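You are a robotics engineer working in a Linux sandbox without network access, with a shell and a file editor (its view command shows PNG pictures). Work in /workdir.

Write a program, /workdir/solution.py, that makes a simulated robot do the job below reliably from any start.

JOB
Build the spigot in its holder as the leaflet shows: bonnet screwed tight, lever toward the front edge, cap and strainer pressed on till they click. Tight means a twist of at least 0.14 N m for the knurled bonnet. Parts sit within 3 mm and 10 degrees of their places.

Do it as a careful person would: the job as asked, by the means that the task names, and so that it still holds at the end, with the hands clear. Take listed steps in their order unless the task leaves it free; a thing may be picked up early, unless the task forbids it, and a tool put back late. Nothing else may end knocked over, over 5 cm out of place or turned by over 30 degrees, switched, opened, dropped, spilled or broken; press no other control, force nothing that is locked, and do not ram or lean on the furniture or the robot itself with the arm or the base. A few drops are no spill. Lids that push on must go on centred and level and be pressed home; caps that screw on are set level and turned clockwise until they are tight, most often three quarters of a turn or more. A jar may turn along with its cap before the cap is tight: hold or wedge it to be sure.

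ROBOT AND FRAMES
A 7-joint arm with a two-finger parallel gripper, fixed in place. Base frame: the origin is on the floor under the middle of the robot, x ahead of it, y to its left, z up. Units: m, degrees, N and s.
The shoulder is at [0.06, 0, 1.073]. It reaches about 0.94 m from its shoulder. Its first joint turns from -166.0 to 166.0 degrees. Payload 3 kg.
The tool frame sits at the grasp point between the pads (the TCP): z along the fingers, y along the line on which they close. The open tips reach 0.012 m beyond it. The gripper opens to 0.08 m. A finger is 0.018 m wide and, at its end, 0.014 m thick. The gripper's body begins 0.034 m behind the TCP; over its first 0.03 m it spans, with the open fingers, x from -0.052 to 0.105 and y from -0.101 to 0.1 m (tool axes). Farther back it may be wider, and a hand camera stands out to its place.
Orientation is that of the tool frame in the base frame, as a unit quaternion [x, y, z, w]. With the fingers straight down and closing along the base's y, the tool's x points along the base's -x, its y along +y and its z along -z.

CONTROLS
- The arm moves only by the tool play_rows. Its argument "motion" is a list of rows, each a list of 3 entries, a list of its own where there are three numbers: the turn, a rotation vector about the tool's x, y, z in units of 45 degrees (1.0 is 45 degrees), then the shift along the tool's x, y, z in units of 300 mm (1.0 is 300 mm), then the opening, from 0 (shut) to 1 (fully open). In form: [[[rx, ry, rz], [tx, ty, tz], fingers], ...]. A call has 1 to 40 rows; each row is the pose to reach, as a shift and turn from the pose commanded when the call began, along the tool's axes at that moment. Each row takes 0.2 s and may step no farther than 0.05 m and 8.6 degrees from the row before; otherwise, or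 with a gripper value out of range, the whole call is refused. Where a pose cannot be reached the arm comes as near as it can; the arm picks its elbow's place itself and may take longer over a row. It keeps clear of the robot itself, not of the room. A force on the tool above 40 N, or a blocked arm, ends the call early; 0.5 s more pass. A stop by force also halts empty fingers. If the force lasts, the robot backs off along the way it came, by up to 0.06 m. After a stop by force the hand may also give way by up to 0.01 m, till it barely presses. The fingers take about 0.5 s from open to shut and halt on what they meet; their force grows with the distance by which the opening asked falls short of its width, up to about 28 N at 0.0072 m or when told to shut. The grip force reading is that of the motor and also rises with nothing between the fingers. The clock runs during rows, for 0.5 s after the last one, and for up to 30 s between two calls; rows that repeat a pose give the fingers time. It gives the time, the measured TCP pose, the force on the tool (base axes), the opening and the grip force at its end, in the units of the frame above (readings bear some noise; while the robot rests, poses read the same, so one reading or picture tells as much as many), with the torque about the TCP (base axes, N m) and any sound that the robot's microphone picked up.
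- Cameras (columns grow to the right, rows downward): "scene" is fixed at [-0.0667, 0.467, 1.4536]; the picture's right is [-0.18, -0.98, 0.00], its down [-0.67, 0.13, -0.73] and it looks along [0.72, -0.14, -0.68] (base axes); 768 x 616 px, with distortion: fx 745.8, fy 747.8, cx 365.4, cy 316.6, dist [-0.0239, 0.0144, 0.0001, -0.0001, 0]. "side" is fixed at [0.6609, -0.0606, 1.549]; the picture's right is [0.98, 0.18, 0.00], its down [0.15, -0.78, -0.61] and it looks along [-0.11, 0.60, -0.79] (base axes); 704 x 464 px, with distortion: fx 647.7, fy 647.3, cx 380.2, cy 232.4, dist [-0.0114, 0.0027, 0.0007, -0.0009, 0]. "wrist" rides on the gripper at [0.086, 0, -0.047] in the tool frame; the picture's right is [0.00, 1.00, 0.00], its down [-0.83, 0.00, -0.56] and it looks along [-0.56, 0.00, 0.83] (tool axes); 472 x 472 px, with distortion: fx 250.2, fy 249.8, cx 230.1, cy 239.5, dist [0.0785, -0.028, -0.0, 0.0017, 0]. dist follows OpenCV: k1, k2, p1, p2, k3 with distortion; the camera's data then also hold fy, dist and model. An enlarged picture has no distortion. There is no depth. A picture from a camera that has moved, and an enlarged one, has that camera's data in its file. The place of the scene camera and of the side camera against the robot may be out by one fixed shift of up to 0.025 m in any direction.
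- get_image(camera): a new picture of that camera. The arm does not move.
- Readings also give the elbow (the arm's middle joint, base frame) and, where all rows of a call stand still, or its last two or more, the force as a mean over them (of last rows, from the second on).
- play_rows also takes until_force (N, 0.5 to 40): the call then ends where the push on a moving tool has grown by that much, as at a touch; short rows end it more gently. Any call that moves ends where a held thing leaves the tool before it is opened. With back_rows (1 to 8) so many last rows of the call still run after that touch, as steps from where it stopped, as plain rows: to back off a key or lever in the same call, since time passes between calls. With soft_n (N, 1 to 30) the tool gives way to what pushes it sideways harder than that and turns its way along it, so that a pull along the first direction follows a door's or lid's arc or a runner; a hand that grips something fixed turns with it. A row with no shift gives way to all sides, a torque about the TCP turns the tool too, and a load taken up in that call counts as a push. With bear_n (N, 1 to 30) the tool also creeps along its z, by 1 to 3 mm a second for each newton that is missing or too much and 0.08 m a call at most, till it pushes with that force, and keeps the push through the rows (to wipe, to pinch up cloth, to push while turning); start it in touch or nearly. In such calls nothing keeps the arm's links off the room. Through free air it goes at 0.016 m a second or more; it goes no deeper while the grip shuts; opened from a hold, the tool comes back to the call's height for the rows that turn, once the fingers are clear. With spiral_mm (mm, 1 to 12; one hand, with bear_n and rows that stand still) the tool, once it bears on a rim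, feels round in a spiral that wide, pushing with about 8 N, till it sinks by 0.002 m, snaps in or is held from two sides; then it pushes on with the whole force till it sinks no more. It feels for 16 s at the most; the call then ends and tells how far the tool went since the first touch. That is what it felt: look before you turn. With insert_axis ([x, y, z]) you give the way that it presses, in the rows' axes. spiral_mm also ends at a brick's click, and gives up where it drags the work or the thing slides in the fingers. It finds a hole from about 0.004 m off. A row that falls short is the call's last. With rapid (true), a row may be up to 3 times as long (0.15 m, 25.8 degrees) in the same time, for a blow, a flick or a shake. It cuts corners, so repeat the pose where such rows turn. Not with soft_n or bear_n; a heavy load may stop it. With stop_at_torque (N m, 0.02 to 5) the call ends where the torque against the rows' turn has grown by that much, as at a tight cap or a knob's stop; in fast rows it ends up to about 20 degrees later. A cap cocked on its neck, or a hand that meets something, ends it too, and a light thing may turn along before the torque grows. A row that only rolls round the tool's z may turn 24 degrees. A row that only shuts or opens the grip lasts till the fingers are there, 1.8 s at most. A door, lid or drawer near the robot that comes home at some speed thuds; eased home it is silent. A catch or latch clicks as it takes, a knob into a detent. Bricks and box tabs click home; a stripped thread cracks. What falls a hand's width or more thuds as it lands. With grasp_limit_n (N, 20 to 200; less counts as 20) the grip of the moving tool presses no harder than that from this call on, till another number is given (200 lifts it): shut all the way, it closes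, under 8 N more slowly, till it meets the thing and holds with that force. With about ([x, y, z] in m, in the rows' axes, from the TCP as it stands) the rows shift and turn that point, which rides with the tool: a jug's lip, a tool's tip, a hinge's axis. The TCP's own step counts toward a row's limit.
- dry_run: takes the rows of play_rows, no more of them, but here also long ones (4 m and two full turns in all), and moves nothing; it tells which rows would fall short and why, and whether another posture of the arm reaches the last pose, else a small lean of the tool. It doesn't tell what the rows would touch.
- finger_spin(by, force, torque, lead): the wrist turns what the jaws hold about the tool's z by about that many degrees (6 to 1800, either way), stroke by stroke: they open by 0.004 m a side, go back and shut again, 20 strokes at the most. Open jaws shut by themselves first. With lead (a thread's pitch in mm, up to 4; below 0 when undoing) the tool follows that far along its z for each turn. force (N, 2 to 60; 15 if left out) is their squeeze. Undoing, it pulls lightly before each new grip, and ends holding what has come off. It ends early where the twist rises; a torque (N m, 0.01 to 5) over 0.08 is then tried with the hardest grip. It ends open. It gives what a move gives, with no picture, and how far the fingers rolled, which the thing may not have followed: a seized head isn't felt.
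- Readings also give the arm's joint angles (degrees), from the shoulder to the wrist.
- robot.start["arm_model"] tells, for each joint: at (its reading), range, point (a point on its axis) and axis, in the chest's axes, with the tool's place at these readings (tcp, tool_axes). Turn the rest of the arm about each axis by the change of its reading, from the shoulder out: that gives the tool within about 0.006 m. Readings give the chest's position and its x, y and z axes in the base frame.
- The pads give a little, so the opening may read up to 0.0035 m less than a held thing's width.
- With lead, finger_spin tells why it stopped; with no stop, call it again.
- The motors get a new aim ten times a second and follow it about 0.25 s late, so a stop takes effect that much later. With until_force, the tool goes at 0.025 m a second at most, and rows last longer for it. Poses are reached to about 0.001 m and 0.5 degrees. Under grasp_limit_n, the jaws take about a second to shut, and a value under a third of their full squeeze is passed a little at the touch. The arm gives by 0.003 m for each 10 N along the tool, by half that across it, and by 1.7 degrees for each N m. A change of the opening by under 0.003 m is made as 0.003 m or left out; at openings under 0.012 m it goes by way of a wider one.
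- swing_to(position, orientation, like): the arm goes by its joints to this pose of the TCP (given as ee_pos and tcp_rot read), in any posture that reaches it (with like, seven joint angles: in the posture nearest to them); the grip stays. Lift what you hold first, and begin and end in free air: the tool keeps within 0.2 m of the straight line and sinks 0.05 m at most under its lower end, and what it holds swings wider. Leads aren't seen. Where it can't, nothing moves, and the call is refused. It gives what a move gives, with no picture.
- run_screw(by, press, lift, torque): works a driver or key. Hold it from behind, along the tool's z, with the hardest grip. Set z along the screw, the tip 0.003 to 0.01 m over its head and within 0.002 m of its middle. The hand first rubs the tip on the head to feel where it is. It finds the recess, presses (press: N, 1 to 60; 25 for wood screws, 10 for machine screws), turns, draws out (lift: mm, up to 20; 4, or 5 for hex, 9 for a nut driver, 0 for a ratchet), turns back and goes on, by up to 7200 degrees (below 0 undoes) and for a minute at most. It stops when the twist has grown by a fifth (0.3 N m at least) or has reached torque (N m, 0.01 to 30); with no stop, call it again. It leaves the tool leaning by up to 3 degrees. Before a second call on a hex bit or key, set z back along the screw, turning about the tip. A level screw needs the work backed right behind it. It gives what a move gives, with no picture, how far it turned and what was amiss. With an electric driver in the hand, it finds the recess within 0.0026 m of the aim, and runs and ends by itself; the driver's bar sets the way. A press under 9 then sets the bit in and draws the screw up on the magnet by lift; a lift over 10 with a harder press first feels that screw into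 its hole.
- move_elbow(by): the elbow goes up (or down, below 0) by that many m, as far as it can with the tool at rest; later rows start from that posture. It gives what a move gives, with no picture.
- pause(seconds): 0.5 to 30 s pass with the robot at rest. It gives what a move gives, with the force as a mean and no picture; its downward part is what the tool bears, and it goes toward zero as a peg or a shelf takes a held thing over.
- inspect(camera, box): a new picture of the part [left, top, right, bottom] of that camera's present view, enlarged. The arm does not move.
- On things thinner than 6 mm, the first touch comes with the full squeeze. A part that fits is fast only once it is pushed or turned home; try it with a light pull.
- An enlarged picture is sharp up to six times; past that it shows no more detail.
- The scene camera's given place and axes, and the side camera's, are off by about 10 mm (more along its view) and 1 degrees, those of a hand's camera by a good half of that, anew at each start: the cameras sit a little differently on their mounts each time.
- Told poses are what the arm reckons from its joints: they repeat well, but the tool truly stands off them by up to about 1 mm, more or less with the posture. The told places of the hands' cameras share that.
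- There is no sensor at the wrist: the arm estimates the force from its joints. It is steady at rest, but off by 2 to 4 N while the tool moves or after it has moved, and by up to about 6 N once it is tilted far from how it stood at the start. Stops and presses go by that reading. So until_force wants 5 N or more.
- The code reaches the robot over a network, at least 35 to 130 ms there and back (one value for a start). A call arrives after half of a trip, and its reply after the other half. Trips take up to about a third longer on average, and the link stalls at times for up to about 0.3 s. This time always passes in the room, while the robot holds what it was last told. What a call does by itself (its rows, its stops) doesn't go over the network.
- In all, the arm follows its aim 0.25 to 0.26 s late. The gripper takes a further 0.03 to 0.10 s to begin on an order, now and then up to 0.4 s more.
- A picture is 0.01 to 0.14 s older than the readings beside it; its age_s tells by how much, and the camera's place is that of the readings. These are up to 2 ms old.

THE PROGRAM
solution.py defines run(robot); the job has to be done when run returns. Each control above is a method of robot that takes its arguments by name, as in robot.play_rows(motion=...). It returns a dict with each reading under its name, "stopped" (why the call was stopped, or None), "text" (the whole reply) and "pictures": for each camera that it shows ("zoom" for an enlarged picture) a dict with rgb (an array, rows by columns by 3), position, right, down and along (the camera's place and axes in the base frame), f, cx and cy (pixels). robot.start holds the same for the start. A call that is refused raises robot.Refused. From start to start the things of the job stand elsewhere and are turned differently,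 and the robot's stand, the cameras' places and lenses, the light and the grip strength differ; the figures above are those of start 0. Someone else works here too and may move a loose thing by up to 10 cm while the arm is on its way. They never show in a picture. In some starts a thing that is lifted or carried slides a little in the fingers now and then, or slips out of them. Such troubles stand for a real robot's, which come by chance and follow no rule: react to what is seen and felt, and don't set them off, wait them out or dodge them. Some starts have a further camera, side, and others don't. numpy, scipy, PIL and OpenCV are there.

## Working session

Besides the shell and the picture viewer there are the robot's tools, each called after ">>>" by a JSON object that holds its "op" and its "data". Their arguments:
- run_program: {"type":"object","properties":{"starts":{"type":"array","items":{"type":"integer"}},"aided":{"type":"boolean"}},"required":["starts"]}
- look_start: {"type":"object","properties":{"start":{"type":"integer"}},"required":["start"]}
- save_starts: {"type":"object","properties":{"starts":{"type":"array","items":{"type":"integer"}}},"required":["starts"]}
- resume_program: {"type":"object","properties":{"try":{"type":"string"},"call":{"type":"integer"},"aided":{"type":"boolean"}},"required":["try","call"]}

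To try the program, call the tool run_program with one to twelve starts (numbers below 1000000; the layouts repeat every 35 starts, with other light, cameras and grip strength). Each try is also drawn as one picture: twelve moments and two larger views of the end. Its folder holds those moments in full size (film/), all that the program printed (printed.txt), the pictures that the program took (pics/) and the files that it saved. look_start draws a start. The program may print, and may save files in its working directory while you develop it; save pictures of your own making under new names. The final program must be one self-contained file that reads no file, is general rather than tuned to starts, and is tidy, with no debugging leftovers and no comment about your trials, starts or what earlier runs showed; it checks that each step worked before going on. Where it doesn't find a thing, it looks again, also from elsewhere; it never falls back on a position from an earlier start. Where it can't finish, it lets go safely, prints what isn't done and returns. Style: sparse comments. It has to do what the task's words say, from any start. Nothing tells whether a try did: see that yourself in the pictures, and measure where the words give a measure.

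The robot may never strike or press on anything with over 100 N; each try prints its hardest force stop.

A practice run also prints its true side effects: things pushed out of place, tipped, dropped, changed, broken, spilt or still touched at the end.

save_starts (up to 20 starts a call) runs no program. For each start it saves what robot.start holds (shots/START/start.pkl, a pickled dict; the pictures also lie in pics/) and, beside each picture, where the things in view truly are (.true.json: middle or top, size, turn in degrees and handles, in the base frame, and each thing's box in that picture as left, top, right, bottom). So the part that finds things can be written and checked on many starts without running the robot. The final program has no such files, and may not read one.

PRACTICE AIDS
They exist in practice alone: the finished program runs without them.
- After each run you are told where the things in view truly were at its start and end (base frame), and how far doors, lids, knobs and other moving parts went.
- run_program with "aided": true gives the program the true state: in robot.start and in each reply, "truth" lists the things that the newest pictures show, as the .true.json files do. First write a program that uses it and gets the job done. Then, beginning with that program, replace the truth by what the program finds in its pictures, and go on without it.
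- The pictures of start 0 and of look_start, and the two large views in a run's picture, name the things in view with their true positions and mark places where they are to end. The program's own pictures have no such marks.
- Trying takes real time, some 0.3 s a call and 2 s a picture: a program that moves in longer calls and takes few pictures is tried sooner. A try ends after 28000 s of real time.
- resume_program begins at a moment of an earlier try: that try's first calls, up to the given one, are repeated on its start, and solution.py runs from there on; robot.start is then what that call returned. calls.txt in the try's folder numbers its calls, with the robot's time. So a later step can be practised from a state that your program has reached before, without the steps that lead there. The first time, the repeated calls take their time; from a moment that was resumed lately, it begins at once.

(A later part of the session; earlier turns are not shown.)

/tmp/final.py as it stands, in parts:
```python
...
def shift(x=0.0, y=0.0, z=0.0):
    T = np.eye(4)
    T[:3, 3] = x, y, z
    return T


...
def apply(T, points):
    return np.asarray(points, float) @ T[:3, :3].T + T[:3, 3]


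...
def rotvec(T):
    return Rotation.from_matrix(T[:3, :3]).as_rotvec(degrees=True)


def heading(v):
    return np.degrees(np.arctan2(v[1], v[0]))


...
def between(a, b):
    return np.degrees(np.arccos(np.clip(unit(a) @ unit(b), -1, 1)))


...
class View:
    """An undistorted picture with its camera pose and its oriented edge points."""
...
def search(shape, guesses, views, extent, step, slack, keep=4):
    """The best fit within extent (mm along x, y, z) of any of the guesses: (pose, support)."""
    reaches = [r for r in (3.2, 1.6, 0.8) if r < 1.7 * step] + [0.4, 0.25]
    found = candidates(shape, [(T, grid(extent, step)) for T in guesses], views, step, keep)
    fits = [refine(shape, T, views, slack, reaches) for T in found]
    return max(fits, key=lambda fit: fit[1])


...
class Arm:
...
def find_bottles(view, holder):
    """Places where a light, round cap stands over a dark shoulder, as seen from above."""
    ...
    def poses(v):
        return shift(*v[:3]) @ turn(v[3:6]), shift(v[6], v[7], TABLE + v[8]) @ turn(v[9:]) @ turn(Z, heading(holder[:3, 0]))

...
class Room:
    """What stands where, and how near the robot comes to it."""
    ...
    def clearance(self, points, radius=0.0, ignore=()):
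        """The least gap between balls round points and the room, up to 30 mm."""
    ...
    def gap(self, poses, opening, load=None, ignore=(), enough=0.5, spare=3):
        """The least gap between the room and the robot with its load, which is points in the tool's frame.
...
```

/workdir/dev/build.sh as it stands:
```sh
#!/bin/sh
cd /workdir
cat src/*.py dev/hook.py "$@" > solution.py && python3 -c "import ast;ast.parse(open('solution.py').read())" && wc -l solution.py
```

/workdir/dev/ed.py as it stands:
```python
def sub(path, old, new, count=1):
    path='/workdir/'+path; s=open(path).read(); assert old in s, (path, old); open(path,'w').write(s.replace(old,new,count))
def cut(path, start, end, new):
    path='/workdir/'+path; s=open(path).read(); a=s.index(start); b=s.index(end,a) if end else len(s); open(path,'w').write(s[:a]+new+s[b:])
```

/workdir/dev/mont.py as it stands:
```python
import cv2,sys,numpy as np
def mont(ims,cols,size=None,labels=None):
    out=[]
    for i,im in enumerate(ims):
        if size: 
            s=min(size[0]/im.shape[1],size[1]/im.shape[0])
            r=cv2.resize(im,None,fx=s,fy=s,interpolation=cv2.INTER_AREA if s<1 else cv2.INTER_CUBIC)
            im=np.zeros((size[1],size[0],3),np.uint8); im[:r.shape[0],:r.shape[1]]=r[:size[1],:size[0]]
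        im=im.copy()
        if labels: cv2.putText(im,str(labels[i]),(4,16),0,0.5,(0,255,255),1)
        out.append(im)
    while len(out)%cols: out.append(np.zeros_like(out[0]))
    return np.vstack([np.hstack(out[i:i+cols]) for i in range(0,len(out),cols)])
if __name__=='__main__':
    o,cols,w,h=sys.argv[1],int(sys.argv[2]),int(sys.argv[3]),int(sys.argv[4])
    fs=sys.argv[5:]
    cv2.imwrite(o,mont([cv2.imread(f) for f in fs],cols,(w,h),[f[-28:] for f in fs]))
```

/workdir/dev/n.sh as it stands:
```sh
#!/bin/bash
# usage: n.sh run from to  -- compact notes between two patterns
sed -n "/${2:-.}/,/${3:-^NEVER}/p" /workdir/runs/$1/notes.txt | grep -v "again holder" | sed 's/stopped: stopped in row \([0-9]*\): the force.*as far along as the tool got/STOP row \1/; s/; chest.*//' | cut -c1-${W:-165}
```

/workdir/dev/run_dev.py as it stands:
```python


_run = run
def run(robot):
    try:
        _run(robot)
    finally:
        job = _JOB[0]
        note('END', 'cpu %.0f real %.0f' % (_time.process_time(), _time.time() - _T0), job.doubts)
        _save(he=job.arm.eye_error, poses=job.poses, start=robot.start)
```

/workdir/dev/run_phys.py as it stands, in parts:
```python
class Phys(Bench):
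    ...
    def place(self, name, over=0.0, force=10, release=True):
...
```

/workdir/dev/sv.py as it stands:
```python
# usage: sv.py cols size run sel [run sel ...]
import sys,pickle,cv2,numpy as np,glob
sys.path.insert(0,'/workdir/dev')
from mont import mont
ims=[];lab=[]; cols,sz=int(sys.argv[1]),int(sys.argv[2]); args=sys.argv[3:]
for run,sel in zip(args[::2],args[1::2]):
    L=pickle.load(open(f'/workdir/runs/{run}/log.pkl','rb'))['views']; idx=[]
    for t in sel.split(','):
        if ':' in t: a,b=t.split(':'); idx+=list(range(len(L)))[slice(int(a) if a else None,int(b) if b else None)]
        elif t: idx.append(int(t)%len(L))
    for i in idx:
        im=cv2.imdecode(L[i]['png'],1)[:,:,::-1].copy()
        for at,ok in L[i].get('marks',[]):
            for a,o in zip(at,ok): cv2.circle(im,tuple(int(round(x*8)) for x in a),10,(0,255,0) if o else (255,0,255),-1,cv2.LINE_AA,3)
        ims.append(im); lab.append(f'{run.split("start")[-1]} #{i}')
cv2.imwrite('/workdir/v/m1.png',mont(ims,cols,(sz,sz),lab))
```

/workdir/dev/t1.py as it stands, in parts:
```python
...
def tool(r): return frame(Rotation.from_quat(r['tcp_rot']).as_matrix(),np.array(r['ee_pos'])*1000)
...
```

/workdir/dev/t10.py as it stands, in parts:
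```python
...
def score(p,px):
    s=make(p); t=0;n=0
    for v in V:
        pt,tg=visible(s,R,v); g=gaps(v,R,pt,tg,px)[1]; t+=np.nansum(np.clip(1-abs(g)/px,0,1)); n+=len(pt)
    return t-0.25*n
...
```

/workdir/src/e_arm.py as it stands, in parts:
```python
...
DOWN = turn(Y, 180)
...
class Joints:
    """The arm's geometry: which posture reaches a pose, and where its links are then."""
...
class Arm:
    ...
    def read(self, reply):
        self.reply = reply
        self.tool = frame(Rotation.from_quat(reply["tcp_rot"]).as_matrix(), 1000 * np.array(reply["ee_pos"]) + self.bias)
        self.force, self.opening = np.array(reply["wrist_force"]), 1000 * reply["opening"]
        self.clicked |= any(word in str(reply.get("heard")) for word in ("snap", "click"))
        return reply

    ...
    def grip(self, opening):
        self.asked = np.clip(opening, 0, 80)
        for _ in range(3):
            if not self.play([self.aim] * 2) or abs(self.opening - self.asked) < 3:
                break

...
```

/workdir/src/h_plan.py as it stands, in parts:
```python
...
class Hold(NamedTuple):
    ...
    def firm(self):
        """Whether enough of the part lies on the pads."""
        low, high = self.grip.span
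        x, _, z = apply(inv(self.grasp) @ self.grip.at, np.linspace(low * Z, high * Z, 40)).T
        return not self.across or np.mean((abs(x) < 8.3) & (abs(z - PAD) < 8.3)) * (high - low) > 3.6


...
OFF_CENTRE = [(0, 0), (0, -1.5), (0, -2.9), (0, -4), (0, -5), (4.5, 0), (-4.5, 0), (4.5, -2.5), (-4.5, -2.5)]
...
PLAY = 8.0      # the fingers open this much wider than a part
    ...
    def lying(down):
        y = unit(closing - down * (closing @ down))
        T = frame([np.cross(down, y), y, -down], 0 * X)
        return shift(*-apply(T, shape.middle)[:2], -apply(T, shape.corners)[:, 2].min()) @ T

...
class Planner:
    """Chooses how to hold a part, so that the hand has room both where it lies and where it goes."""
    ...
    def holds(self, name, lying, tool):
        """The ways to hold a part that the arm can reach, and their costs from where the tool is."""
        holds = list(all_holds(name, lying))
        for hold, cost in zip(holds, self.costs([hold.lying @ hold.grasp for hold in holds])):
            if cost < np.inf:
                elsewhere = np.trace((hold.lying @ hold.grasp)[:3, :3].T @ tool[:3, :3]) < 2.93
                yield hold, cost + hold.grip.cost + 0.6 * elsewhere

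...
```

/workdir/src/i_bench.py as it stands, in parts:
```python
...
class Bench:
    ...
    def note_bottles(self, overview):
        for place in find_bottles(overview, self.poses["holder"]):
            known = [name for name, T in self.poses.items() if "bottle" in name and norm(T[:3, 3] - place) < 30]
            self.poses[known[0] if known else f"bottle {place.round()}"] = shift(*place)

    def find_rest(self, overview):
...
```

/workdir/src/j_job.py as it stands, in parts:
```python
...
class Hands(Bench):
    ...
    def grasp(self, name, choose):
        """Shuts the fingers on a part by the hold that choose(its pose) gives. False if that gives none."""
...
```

View /workdir/v/m1.png

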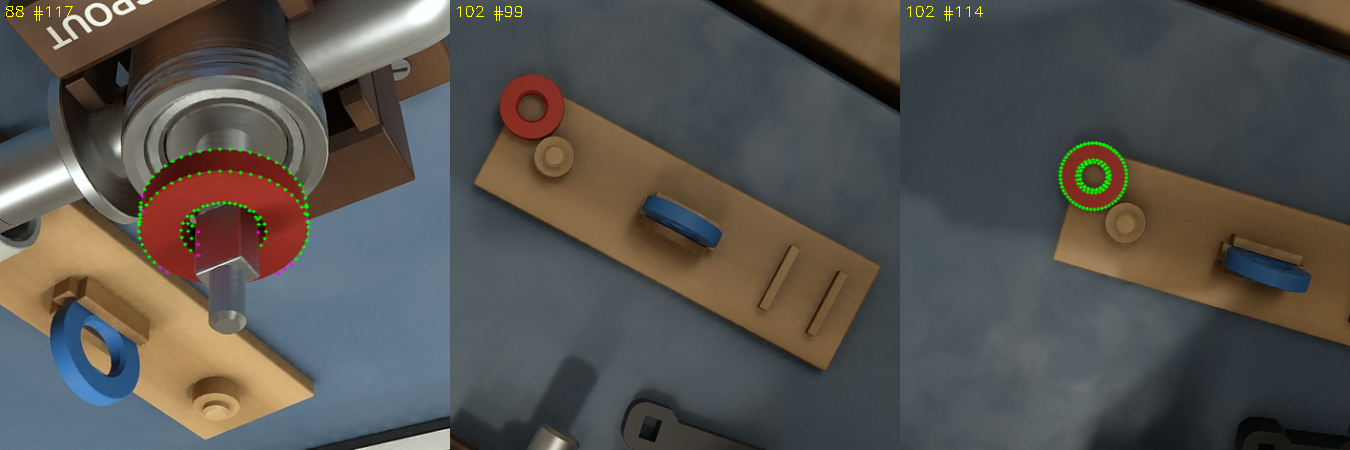

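```bash
cd /workdir && export OMP_NUM_THREADS=1; cat > dev/t72.py <<'E'
exec(open('dev/lib.py').read())
np.set_printoptions(suppress=True)
def note(*a): pass
_p=peaks
def peaks(places,score,least,apart,count):
    return [(p,score[norm(places-p,axis=1).argmin()]) for p in _p(places,score,0.12,apart,count)]
true=[];false=[]
for run in sorted(glob.glob('runs/06[46]_*')):
    L=pickle.load(open(run+'/log.pkl','rb')); D=L['views']
    for i,d in enumerate(D):
        if d['f']<290 and 'holder' in d['poses']:
            v=View(dict(rgb=cv2.imdecode(d['png'],1),f=d['f'],cx=d['centre'][0],cy=d['centre'][1]),d['pose']); H=d['poses']['holder']
            for p,s in find_bottles(v,H):
                q=apply(inv(H),p)
                if abs(q[0]+312)<8 and min(abs(q[1]-y) for y in (-90,-5,80))<8: true.append(round(s,2))
                else: false.append((round(float(s),2),run[5:],i,q[:2].round().tolist()))
print(np.sort(true)); print(*sorted(false,reverse=True)[:14],sep='\n')
E
(timeout 550 python3 dev/t72.py > /tmp/t72.txt 2>&1 &); cat > dev/t73.py <<'E'
exec(open('dev/lib.py').read())
np.set_printoptions(suppress=True)
def note(*a): pass
def f(T): return np.r_[T[:3,3],rotvec(T)].round(2)
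L=pickle.load(open('runs/066_start102/log.pkl','rb')); P=L['poses']
room=Room(Joints(L['start']),P['holder'][2,3],P); pl=Planner(room)
print(f(inv(P['rest'])@P['seal']), room.joints.shoulder, norm(P['seal'][:3,3]-room.joints.shoulder))
hs=list(pl.holds('seal',P['seal'],DOWN)); print(len(hs))
rows=[]
for h,c in hs:
    best=None
    for x,z in OFF_CENTRE:
        g=h._replace(grasp=h.grasp@shift(x,0,z)); tool=g.lying@g.grasp; way=[tool@shift(z=-d) for d in (0,12,25,45)]
        r=(bool(g.firm()),round(float(room.gap(way,g.width+PLAY)),1),round(float(room.gap(way,g.width+PLAY,ignore=('rest',))),1),x,z)
        best=r if best is None or r>best else best
    rows.append((round(between(-Z,tool[:3,2])),round(heading(tool[:3,2])),round(float(c),1),h.grip.floor,best))
print(*sorted(rows)[:40],sep='\n')
E
python3 dev/t73.py; sleep 100; cat /tmp/t72.txt
```

```text
[  12.83   73.49    6.69    0.95    3.07 -105.39] [  60.       0.076 1073.   ] 952.5691714029127
0

[0.14 0.15 0.18 0.34 0.36 0.38 0.41 0.42 0.42 0.43 0.44 0.45 0.45 0.45
 0.45 0.46 0.46 0.46 0.47 0.47 0.47 0.47 0.48 0.48 0.48 0.48 0.49 0.49
 0.49 0.5  0.5  0.5  0.5  0.5  0.51 0.51 0.51 0.51 0.51 0.51 0.52 0.52
 0.52 0.52 0.52 0.52 0.53 0.53 0.54 0.54 0.54 0.54 0.54 0.55 0.55 0.56
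 0.56 0.56 0.56 0.57 0.58 0.58 0.58 0.58 0.58 0.58 0.58 0.59 0.59 0.59
 0.59 0.59 0.6  0.61 0.61 0.61 0.62 0.63 0.63 0.64 0.65]
(0.38, '066_start88', 99, [18.0, 32.0])
(0.33, '066_start88', 91, [16.0, 33.0])
(0.29, '066_start102', 98, [24.0, 7.0])
(0.25, '066_start98', 7, [98.0, -226.0])
(0.22, '066_start86', 22, [-110.0, -199.0])
(0.22, '066_start86', 22, [-406.0, -46.0])
(0.21, '066_start89', 23, [-127.0, -212.0])
(0.21, '066_start83', 57, [-20.0, -8.0])
(0.21, '064_start80', 99, [6.0, -36.0])
(0.2, '066_start94', 19, [-399.0, -76.0])
(0.19, '066_start102', 58, [44.0, -39.0])
(0.19, '064_start70', 7, [407.0, -17.0])
(0.18, '066_start94', 19, [-98.0, -206.0])
(0.18, '064_start80', 19, [-440.0, -5.0])
```

```bash
cd /workdir && python3 - <<'E'
exec(open('dev/ed.py').read())
sub('src/i_bench.py',"""            self.poses[known[0] if known else f"bottle {place.round()}"] = shift(*place)
""","""            if known or self.room.clearance(place[None] + 5 * Z, ignore=("bench",)) > 20:
                self.poses[known[0] if known else f"bottle {place.round()}"] = shift(*place)
""")
E
cat > dev/margins.py <<'E'
import glob,re,sys,collections,numpy as np
S=collections.defaultdict(list)
for pat in sys.argv[1:]:
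  for d in sorted(glob.glob(f'runs/{pat}_start*')):
    held=None; ins=collections.Counter(); pr=collections.Counter()
    for l in open(d+'/notes.txt'):
        t=d[5:].replace('_start',':')
        if m:=re.search(r'(\w+) plan lean',l): held=m[1]
        if m:=re.search(r'(\w+) lies \[.*?\] (\S+) change.*#(\d+)',l): S['lies '+m[1]].append((float(m[2]),t+'#'+m[3]))
        if m:=re.search(r'(\w+) on base \[.*?\] (\S+) #(\d+)',l): S['base '+m[1]].append((float(m[2]),t+'#'+m[3]))
        if m:=re.search(r'in hand \[.*?\] (\S+) change.*#(\d+)',l): S['hand '+str(held)].append((float(m[1]),t+'#'+m[2]))
        if m:=re.search(r'again (\w+) \[.*?\] (\S+) #(\d+)',l): S['again '+m[1]].append((float(m[2]),t+'#'+m[3]))
        if m:=re.search(r'core after bonnet \[.*?\] (\S+) #(\d+)',l): S['read core'].append((float(m[1]),t+'#'+m[2]))
        if m:=re.search(r'shank \[.*?\] (\S+) #(\d+)',l): S['shank'].append((float(m[1]),t+'#'+m[2]))
        if m:=re.search(r'(\w+) inserted',l): ins[m[1]]+=1
        if m:=re.search(r'(\w+) felt',l): pr[m[1]]+=1
    odd={k:v for k,v in ins.items() if v>1}; odd2={k:v for k,v in pr.items() if v>1+(k=='liner')}
    if odd or odd2: print(t,'inserts',odd,'presses',odd2)
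for k in sorted(S):
    v=sorted(S[k]); print('%-14s n%4d med %.2f p5 %.2f'%(k,len(v),v[len(v)//2][0],v[len(v)//20][0]),' '.join('%.2f@%s'%x for x in v[:3]))
E
python3 dev/margins.py 059 060 064 066
```

```text
059:14 inserts {'gasket': 2} presses {}
059:23 inserts {} presses {'liner': 3}
059:25 inserts {'gasket': 2, 'strainer': 2} presses {}
059:27 inserts {'gasket': 6} presses {'liner': 3}
059:28 inserts {} presses {'liner': 3}
059:30 inserts {'gasket': 6} presses {'liner': 3}
059:33 inserts {'cap': 2} presses {}
060:20 inserts {'gasket': 5} presses {'liner': 3}
060:34 inserts {'gasket': 3} presses {}
060:49 inserts {} presses {'gasket': 2}
064:70 inserts {'lever': 2} presses {}
064:71 inserts {} presses {'liner': 3}
064:72 inserts {'lever': 2, 'gasket': 2} presses {}
064:75 inserts {'lever': 2} presses {'liner': 4}
064:78 inserts {} presses {'liner': 3}
064:82 inserts {'lever': 2} presses {}
066:89 inserts {'cap': 2} presses {}
again body     n1378 med 0.67 p5 0.48 0.09@059:25#183 0.09@060:39#174 0.13@066:91#188
again core     n 390 med 0.64 p5 0.00 0.00@059:14#140 0.00@059:23#143 0.00@059:25#145
again holder   n1468 med 0.75 p5 0.53 0.22@060:57#133 0.33@059:25#182 0.35@059:28#169
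base body      n  45 med 0.77 p5 0.68 0.64@066:96#29 0.67@060:66#28 0.68@059:31#31
base bonnet    n  87 med 0.79 p5 0.73 0.70@066:91#108 0.71@059:31#99 0.72@059:27#113
base cap       n  86 med 0.86 p5 0.72 0.63@064:75#153 0.63@066:91#144 0.70@060:49#135
base core      n  46 med 0.68 p5 0.59 0.57@060:58#64 0.59@059:25#77 0.59@059:33#65
base gasket    n  96 med 0.73 p5 0.27 0.26@064:72#170 0.26@064:72#170 0.26@064:72#179
base lever     n  74 med 0.59 p5 0.49 0.46@059:25#133 0.47@060:57#158 0.48@066:91#128
base liner     n 145 med 0.70 p5 0.63 0.59@059:32#58 0.60@059:30#52 0.61@059:25#60
base seal      n  94 med 0.74 p5 0.60 0.52@059:28#89 0.55@060:65#103 0.58@059:31#83
base strainer  n  47 med 0.60 p5 0.46 0.45@064:82#177 0.46@059:31#160 0.46@060:49#175
hand body      n 190 med 0.74 p5 0.67 0.58@059:31#29 0.65@059:31#25 0.65@059:31#26
hand bonnet    n 179 med 0.82 p5 0.74 0.67@066:83#116 0.70@064:82#94 0.72@059:25#105
hand cap       n 180 med 0.82 p5 0.75 0.71@059:33#143 0.73@059:33#138 0.73@066:91#134
hand core      n 188 med 0.69 p5 0.57 0.46@064:73#58 0.49@060:65#78 0.51@059:25#74
hand gasket    n 263 med 0.82 p5 0.71 0.56@066:99#150 0.57@066:99#149 0.57@066:99#153
hand lever     n 189 med 0.73 p5 0.54 0.48@060:34#121 0.48@060:58#110 0.49@059:32#124
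hand liner     n 181 med 0.74 p5 0.67 0.58@064:82#42 0.64@066:91#43 0.65@066:98#40
hand seal      n 194 med 0.68 p5 0.62 0.55@060:55#25 0.55@060:55#26 0.60@060:20#78
hand strainer  n 190 med 0.65 p5 0.57 0.48@066:85#22 0.50@060:57#38 0.51@059:25#34
lies body      n 119 med 0.75 p5 0.65 0.05@064:71#20 0.05@066:77#23 0.06@060:62#27
lies bonnet    n  99 med 0.79 p5 0.69 0.02@059:27#95 0.04@059:28#90 0.05@060:57#112
lies cap       n 101 med 0.88 p5 0.83 0.01@066:91#129 0.06@059:29#129 0.77@064:81#121
lies core      n 102 med 0.72 p5 0.63 0.58@060:57#69 0.59@064:73#55 0.61@064:82#56
lies gasket    n 127 med 0.79 p5 0.65 0.12@066:91#150 0.33@064:71#71 0.34@059:33#68
lies lever     n 157 med 0.71 p5 0.44 0.02@064:80#98 0.04@066:98#102 0.05@060:34#109
lies liner     n  92 med 0.82 p5 0.74 0.01@060:65#32 0.02@066:102#57 0.73@066:91#41
lies rest      n  42 med 0.80 p5 0.58 0.51@059:29#67 0.55@064:79#21 0.58@059:14#148
lies seal      n 114 med 0.77 p5 0.70 0.23@066:88#90 0.68@066:99#74 0.69@059:29#73
lies strainer  n 197 med 0.67 p5 0.54 0.22@066:99#70 0.23@060:57#27 0.35@059:29#69
read core      n  43 med 0.79 p5 0.72 0.71@064:73#108 0.71@064:82#103 0.72@059:25#114
shank          n 105 med 0.77 p5 0.18 0.00@059:14#180 0.00@059:25#192 0.00@059:30#207
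```

```bash
cd /workdir && for s in 70 72 75 82; do grep -E "lever (plan|deliver|inserted|on base|yaw)|core after" runs/064_start$s/notes.txt | cut -c1-120; echo; done; W=150 dev/n.sh 064_start82 "lever deliver" "lever on base"; python3 dev/sv.py 4 400 066_start91 188,128 060_start39 174 059_start25 183,133 064_start82 177 059_start31 160 060_start57 158
```

```text
c253 core after bonnet [0.8 0.5 38.5 | z 0.003 -0.007 1.000 yaw -92.2] 0.80 #106
c253 lever plan lean 0 roll -48 G [-0.0 -0.0 13.6 | z 0.000 0.000 -1.000 yaw -90.0] 19.90
c256 lever plan lean 0 roll -48 G [-0.0 -0.0 13.6 | z 0.000 0.000 -1.000 yaw -90.0] 19.90
c263 lever deliver lean 0 roll -93 drop 0.0
c273 lever inserted [0.82 0.01 9.99 | 0.2 -0.2 0.1] [-1.6, -0.3, 1.0] False
c275 lever deliver lean 0 roll -92 drop 0.0
c285 lever inserted [-0.28 0.07 -0.21 | 0.1 -0.1 0.1] [-2.0, 1.9, 1.9] False
c291 lever on base [0.22 0.09 0.34 | 0.9 -0.3 -0.6] 0.66 #127
c291 lever yaw 85.66 core 86.24 []
c291 lever plan lean 3 roll -89 G [0.0 0.6 19.2 | z -0.000 -0.070 -0.998 yaw -90.0] 19.90
c293 lever plan lean 0 roll -90 G [-0.0 -0.0 18.6 | z 0.000 0.000 -1.000 yaw -90.0] 19.90
c306 lever on base [0.23 0.17 0.95 | 1.4 0.6 3.5] 0.50 #133
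c306 lever yaw 0.41 core -3.09 []

c234 core after bonnet [-1.2 0.3 37.8 | z 0.002 -0.003 1.000 yaw -89.7] 0.79 #102
c234 lever plan lean 10 roll 56 G [-0.0 -0.6 15.0 | z 0.000 0.174 -0.985 yaw 90.0] 19.90
c237 lever plan lean 10 roll 56 G [-0.0 -0.6 15.0 | z 0.000 0.174 -0.985 yaw 90.0] 19.90
c244 lever deliver lean 11 roll -123 drop 0.0
c257 lever inserted [-0.90 0.41 9.62 | -0.1 0.1 -0.2] [-1.0, -0.2, -0.3] False
c259 lever deliver lean 10 roll -124 drop 0.0
c269 lever inserted [0.36 -0.05 -0.24 | -0.3 0.0 -0.1] [0.0, -0.3, 0.1] False
c276 lever on base [0.04 0.09 0.20 | 3.2 -0.3 0.3] 0.73 #122
c276 lever yaw -88.90 core -89.21 []
c276 lever plan lean 1 roll 53 G [0.0 0.6 19.2 | z -0.000 -0.070 -0.998 yaw -90.0] 19.90
c280 lever plan lean 1 roll 53 G [0.0 0.6 19.2 | z -0.000 -0.070 -0.998 yaw -90.0] 19.90
c293 lever on base [0.22 0.10 1.09 | 1.4 0.0 -0.8] 0.54 #128
c293 lever yaw 0.78 core 1.60 []

c283 core after bonnet [0.5 0.4 37.9 | z 0.002 -0.004 1.000 yaw -92.4] 0.79 #114
c283 lever plan lean 1 roll -17 G [-0.0 -0.0 13.6 | z 0.000 0.000 -1.000 yaw -90.0] 19.90
c285 lever plan lean 0 roll -17 G [-0.0 -0.0 13.6 | z 0.000 0.000 -1.000 yaw -90.0] 19.90
c292 lever deliver lean 0 roll -131 drop 0.0
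c303 lever inserted [1.12 -0.17 9.56 | -0.2 -0.2 -0.2] [-1.8, -1.1, -0.8] False
c305 lever deliver lean 0 roll -131 drop 0.0
c317 lever inserted [0.04 -0.03 0.02 | 0.2 0.0 -0.0] [-1.5, -1.1, 0.8] False
c323 lever on base [-0.08 0.04 -0.09 | -0.2 -0.4 0.2] 0.62 #134
c323 lever yaw 88.81 core 88.57 []
c323 lever plan lean 0 roll -132 G [-0.0 -0.0 18.6 | z 0.000 0.000 -1.000 yaw -90.0] 19.90
c325 lever plan lean 0 roll -132 G [-0.0 -0.0 18.6 | z 0.000 0.000 -1.000 yaw -90.0] 19.90
c338 lever on base [-0.05 0.11 0.51 | 0.8 -1.2 1.3] 0.65 #140
c338 lever yaw 0.81 core -0.51 []

c241 core after bonnet [0.0 0.2 37.9 | z 0.004 -0.004 1.000 yaw 88.1] 0.71 #103
c241 lever plan lean 1 roll -121 G [0.0 0.0 13.6 | z -0.000 -0.000 -1.000 yaw 90.0] 19.90
c245 lever plan lean 0 roll -122 G [0.0 0.0 13.6 | z -0.000 -0.000 -1.000 yaw 90.0] 19.90
c252 lever deliver lean 1 roll 52 drop 0.0
c264 lever inserted [0.66 -0.15 19.60 | -0.0 0.1 -0.1] [-0.6, -0.6, -0.2] False
c266 lever deliver lean 2 roll 53 drop 0.0
c277 lever inserted [0.18 -0.20 -0.06 | 0.1 -0.3 -0.1] [0.3, -0.6, -1.0] False
c283 lever on base [0.04 0.15 0.58 | 1.8 0.7 1.6] 0.49 #124
c283 lever yaw 89.81 core 88.19 []
c283 lever plan lean 2 roll -129 G [0.0 0.6 19.2 | z -0.000 -0.070 -0.998 yaw -90.0] 19.90
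c287 lever plan lean 0 roll -129 G [-0.0 -0.0 18.6 | z 0.000 0.000 -1.000 yaw -90.0] 19.90
c300 lever on base [-0.12 0.19 0.90 | 1.6 -0.8 0.4] 0.57 #130
c300 lever yaw -0.04 core -0.43 []

c252 lever deliver lean 1 roll 52 drop 0.0
c256 in hand [-0.6 -0.2 15.3 | z -0.042 -0.002 -0.999 yaw 90.0] 0.69 change [-0.2, -0.3, 0.6] [-0.0, 2.6, 0.1] open 19.10 33.80 #108
c258    again body [-0.13 0.03 0.00 | 0.0 0.0 0.0] 0.61 #110
c259    again core [0.20 -0.12 0.00 | 0.1 0.2 0.2] 0.65 #111
c261 in hand [-0.7 -0.2 15.4 | z -0.041 -0.001 -0.999 yaw 89.9] 0.70 change [-0.1, -0.1, 0.1] [0.1, -0.1, -0.1] open 19.10 34.30 #112
c263    STOP row 6 [-0.6, -0.6, -0.2]
c264 in hand [-0.6 -0.2 15.3 | z -0.040 -0.001 -0.999 yaw 90.0] 0.70 change [0.1, 0.0, -0.0] [-0.0, -0.0, 0.0] open 19.10 34.10 #113
c264 lever inserted [0.66 -0.15 19.60 | -0.0 0.1 -0.1] [-0.6, -0.6, -0.2] False
c266 in hand [-0.7 -0.2 15.4 | z -0.039 -0.000 -0.999 yaw 90.0] 0.67 change [-0.1, -0.0, 0.1] [0.1, -0.1, -0.0] open 19.10 34.10 #114
c266 lever deliver lean 2 roll 53 drop 0.0
c268 in hand [-0.8 -0.2 15.4 | z -0.040 -0.002 -0.999 yaw 90.0] 0.71 change [-0.0, 0.0, -0.0] [-0.1, 0.0, 0.1] open 19.10 34.20 #115
c270    again body [0.06 -0.02 0.00 | -0.0 0.0 -0.0] 0.68 #117
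c271    again core [-0.12 0.08 0.00 | 0.0 0.0 -0.0] 0.67 #118
c273 in hand [-0.7 -0.2 15.4 | z -0.040 -0.001 -0.999 yaw 90.0] 0.70 change [0.1, 0.0, -0.1] [0.0, 0.0, -0.0] open 19.10 34.30 #119
c277 in hand [-0.6 -0.2 15.2 | z -0.041 -0.001 -0.999 yaw 90.0] 0.66 change [0.1, -0.0, -0.1] [-0.0, 0.1, 0.0] open 19.10 34.30 #120
c277 lever inserted [0.18 -0.20 -0.06 | 0.1 -0.3 -0.1] [0.3, -0.6, -1.0] False
c281    again body [-0.23 -0.04 0.00 | 0.0 0.0 -0.0] 0.63 #122
c282    again core [0.02 0.12 -0.00 | -0.1 0.1 -0.0] 0.61 #123
c283 lever on base [0.04 0.15 0.58 | 1.8 0.7 1.6] 0.49 #124
```

View /workdir/v/m1.png

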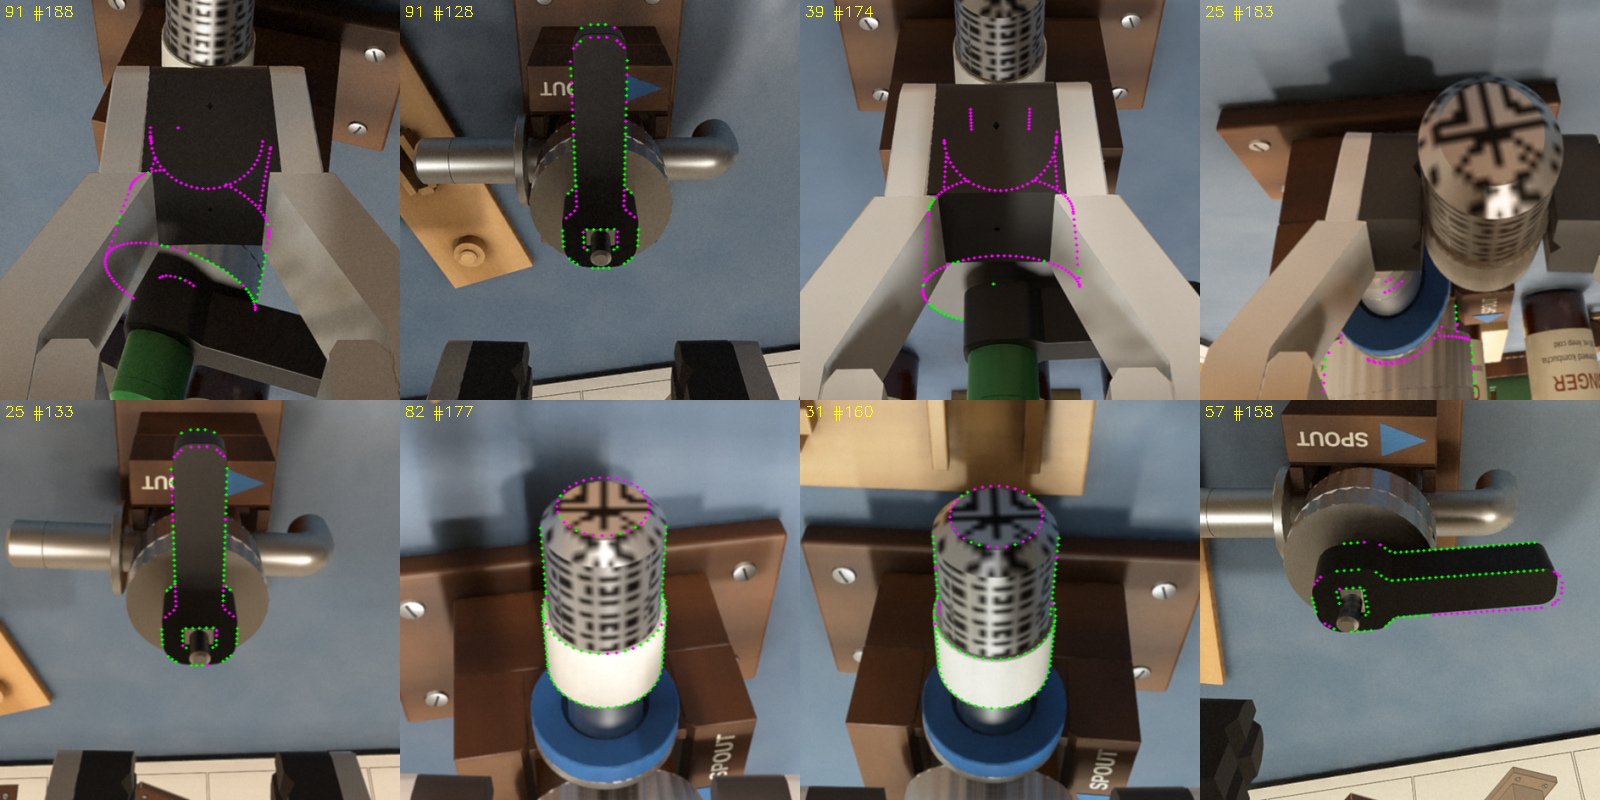

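```bash
cd /workdir && dev/build.sh dev/run_dev.py
```

```text
2300 solution.py
```

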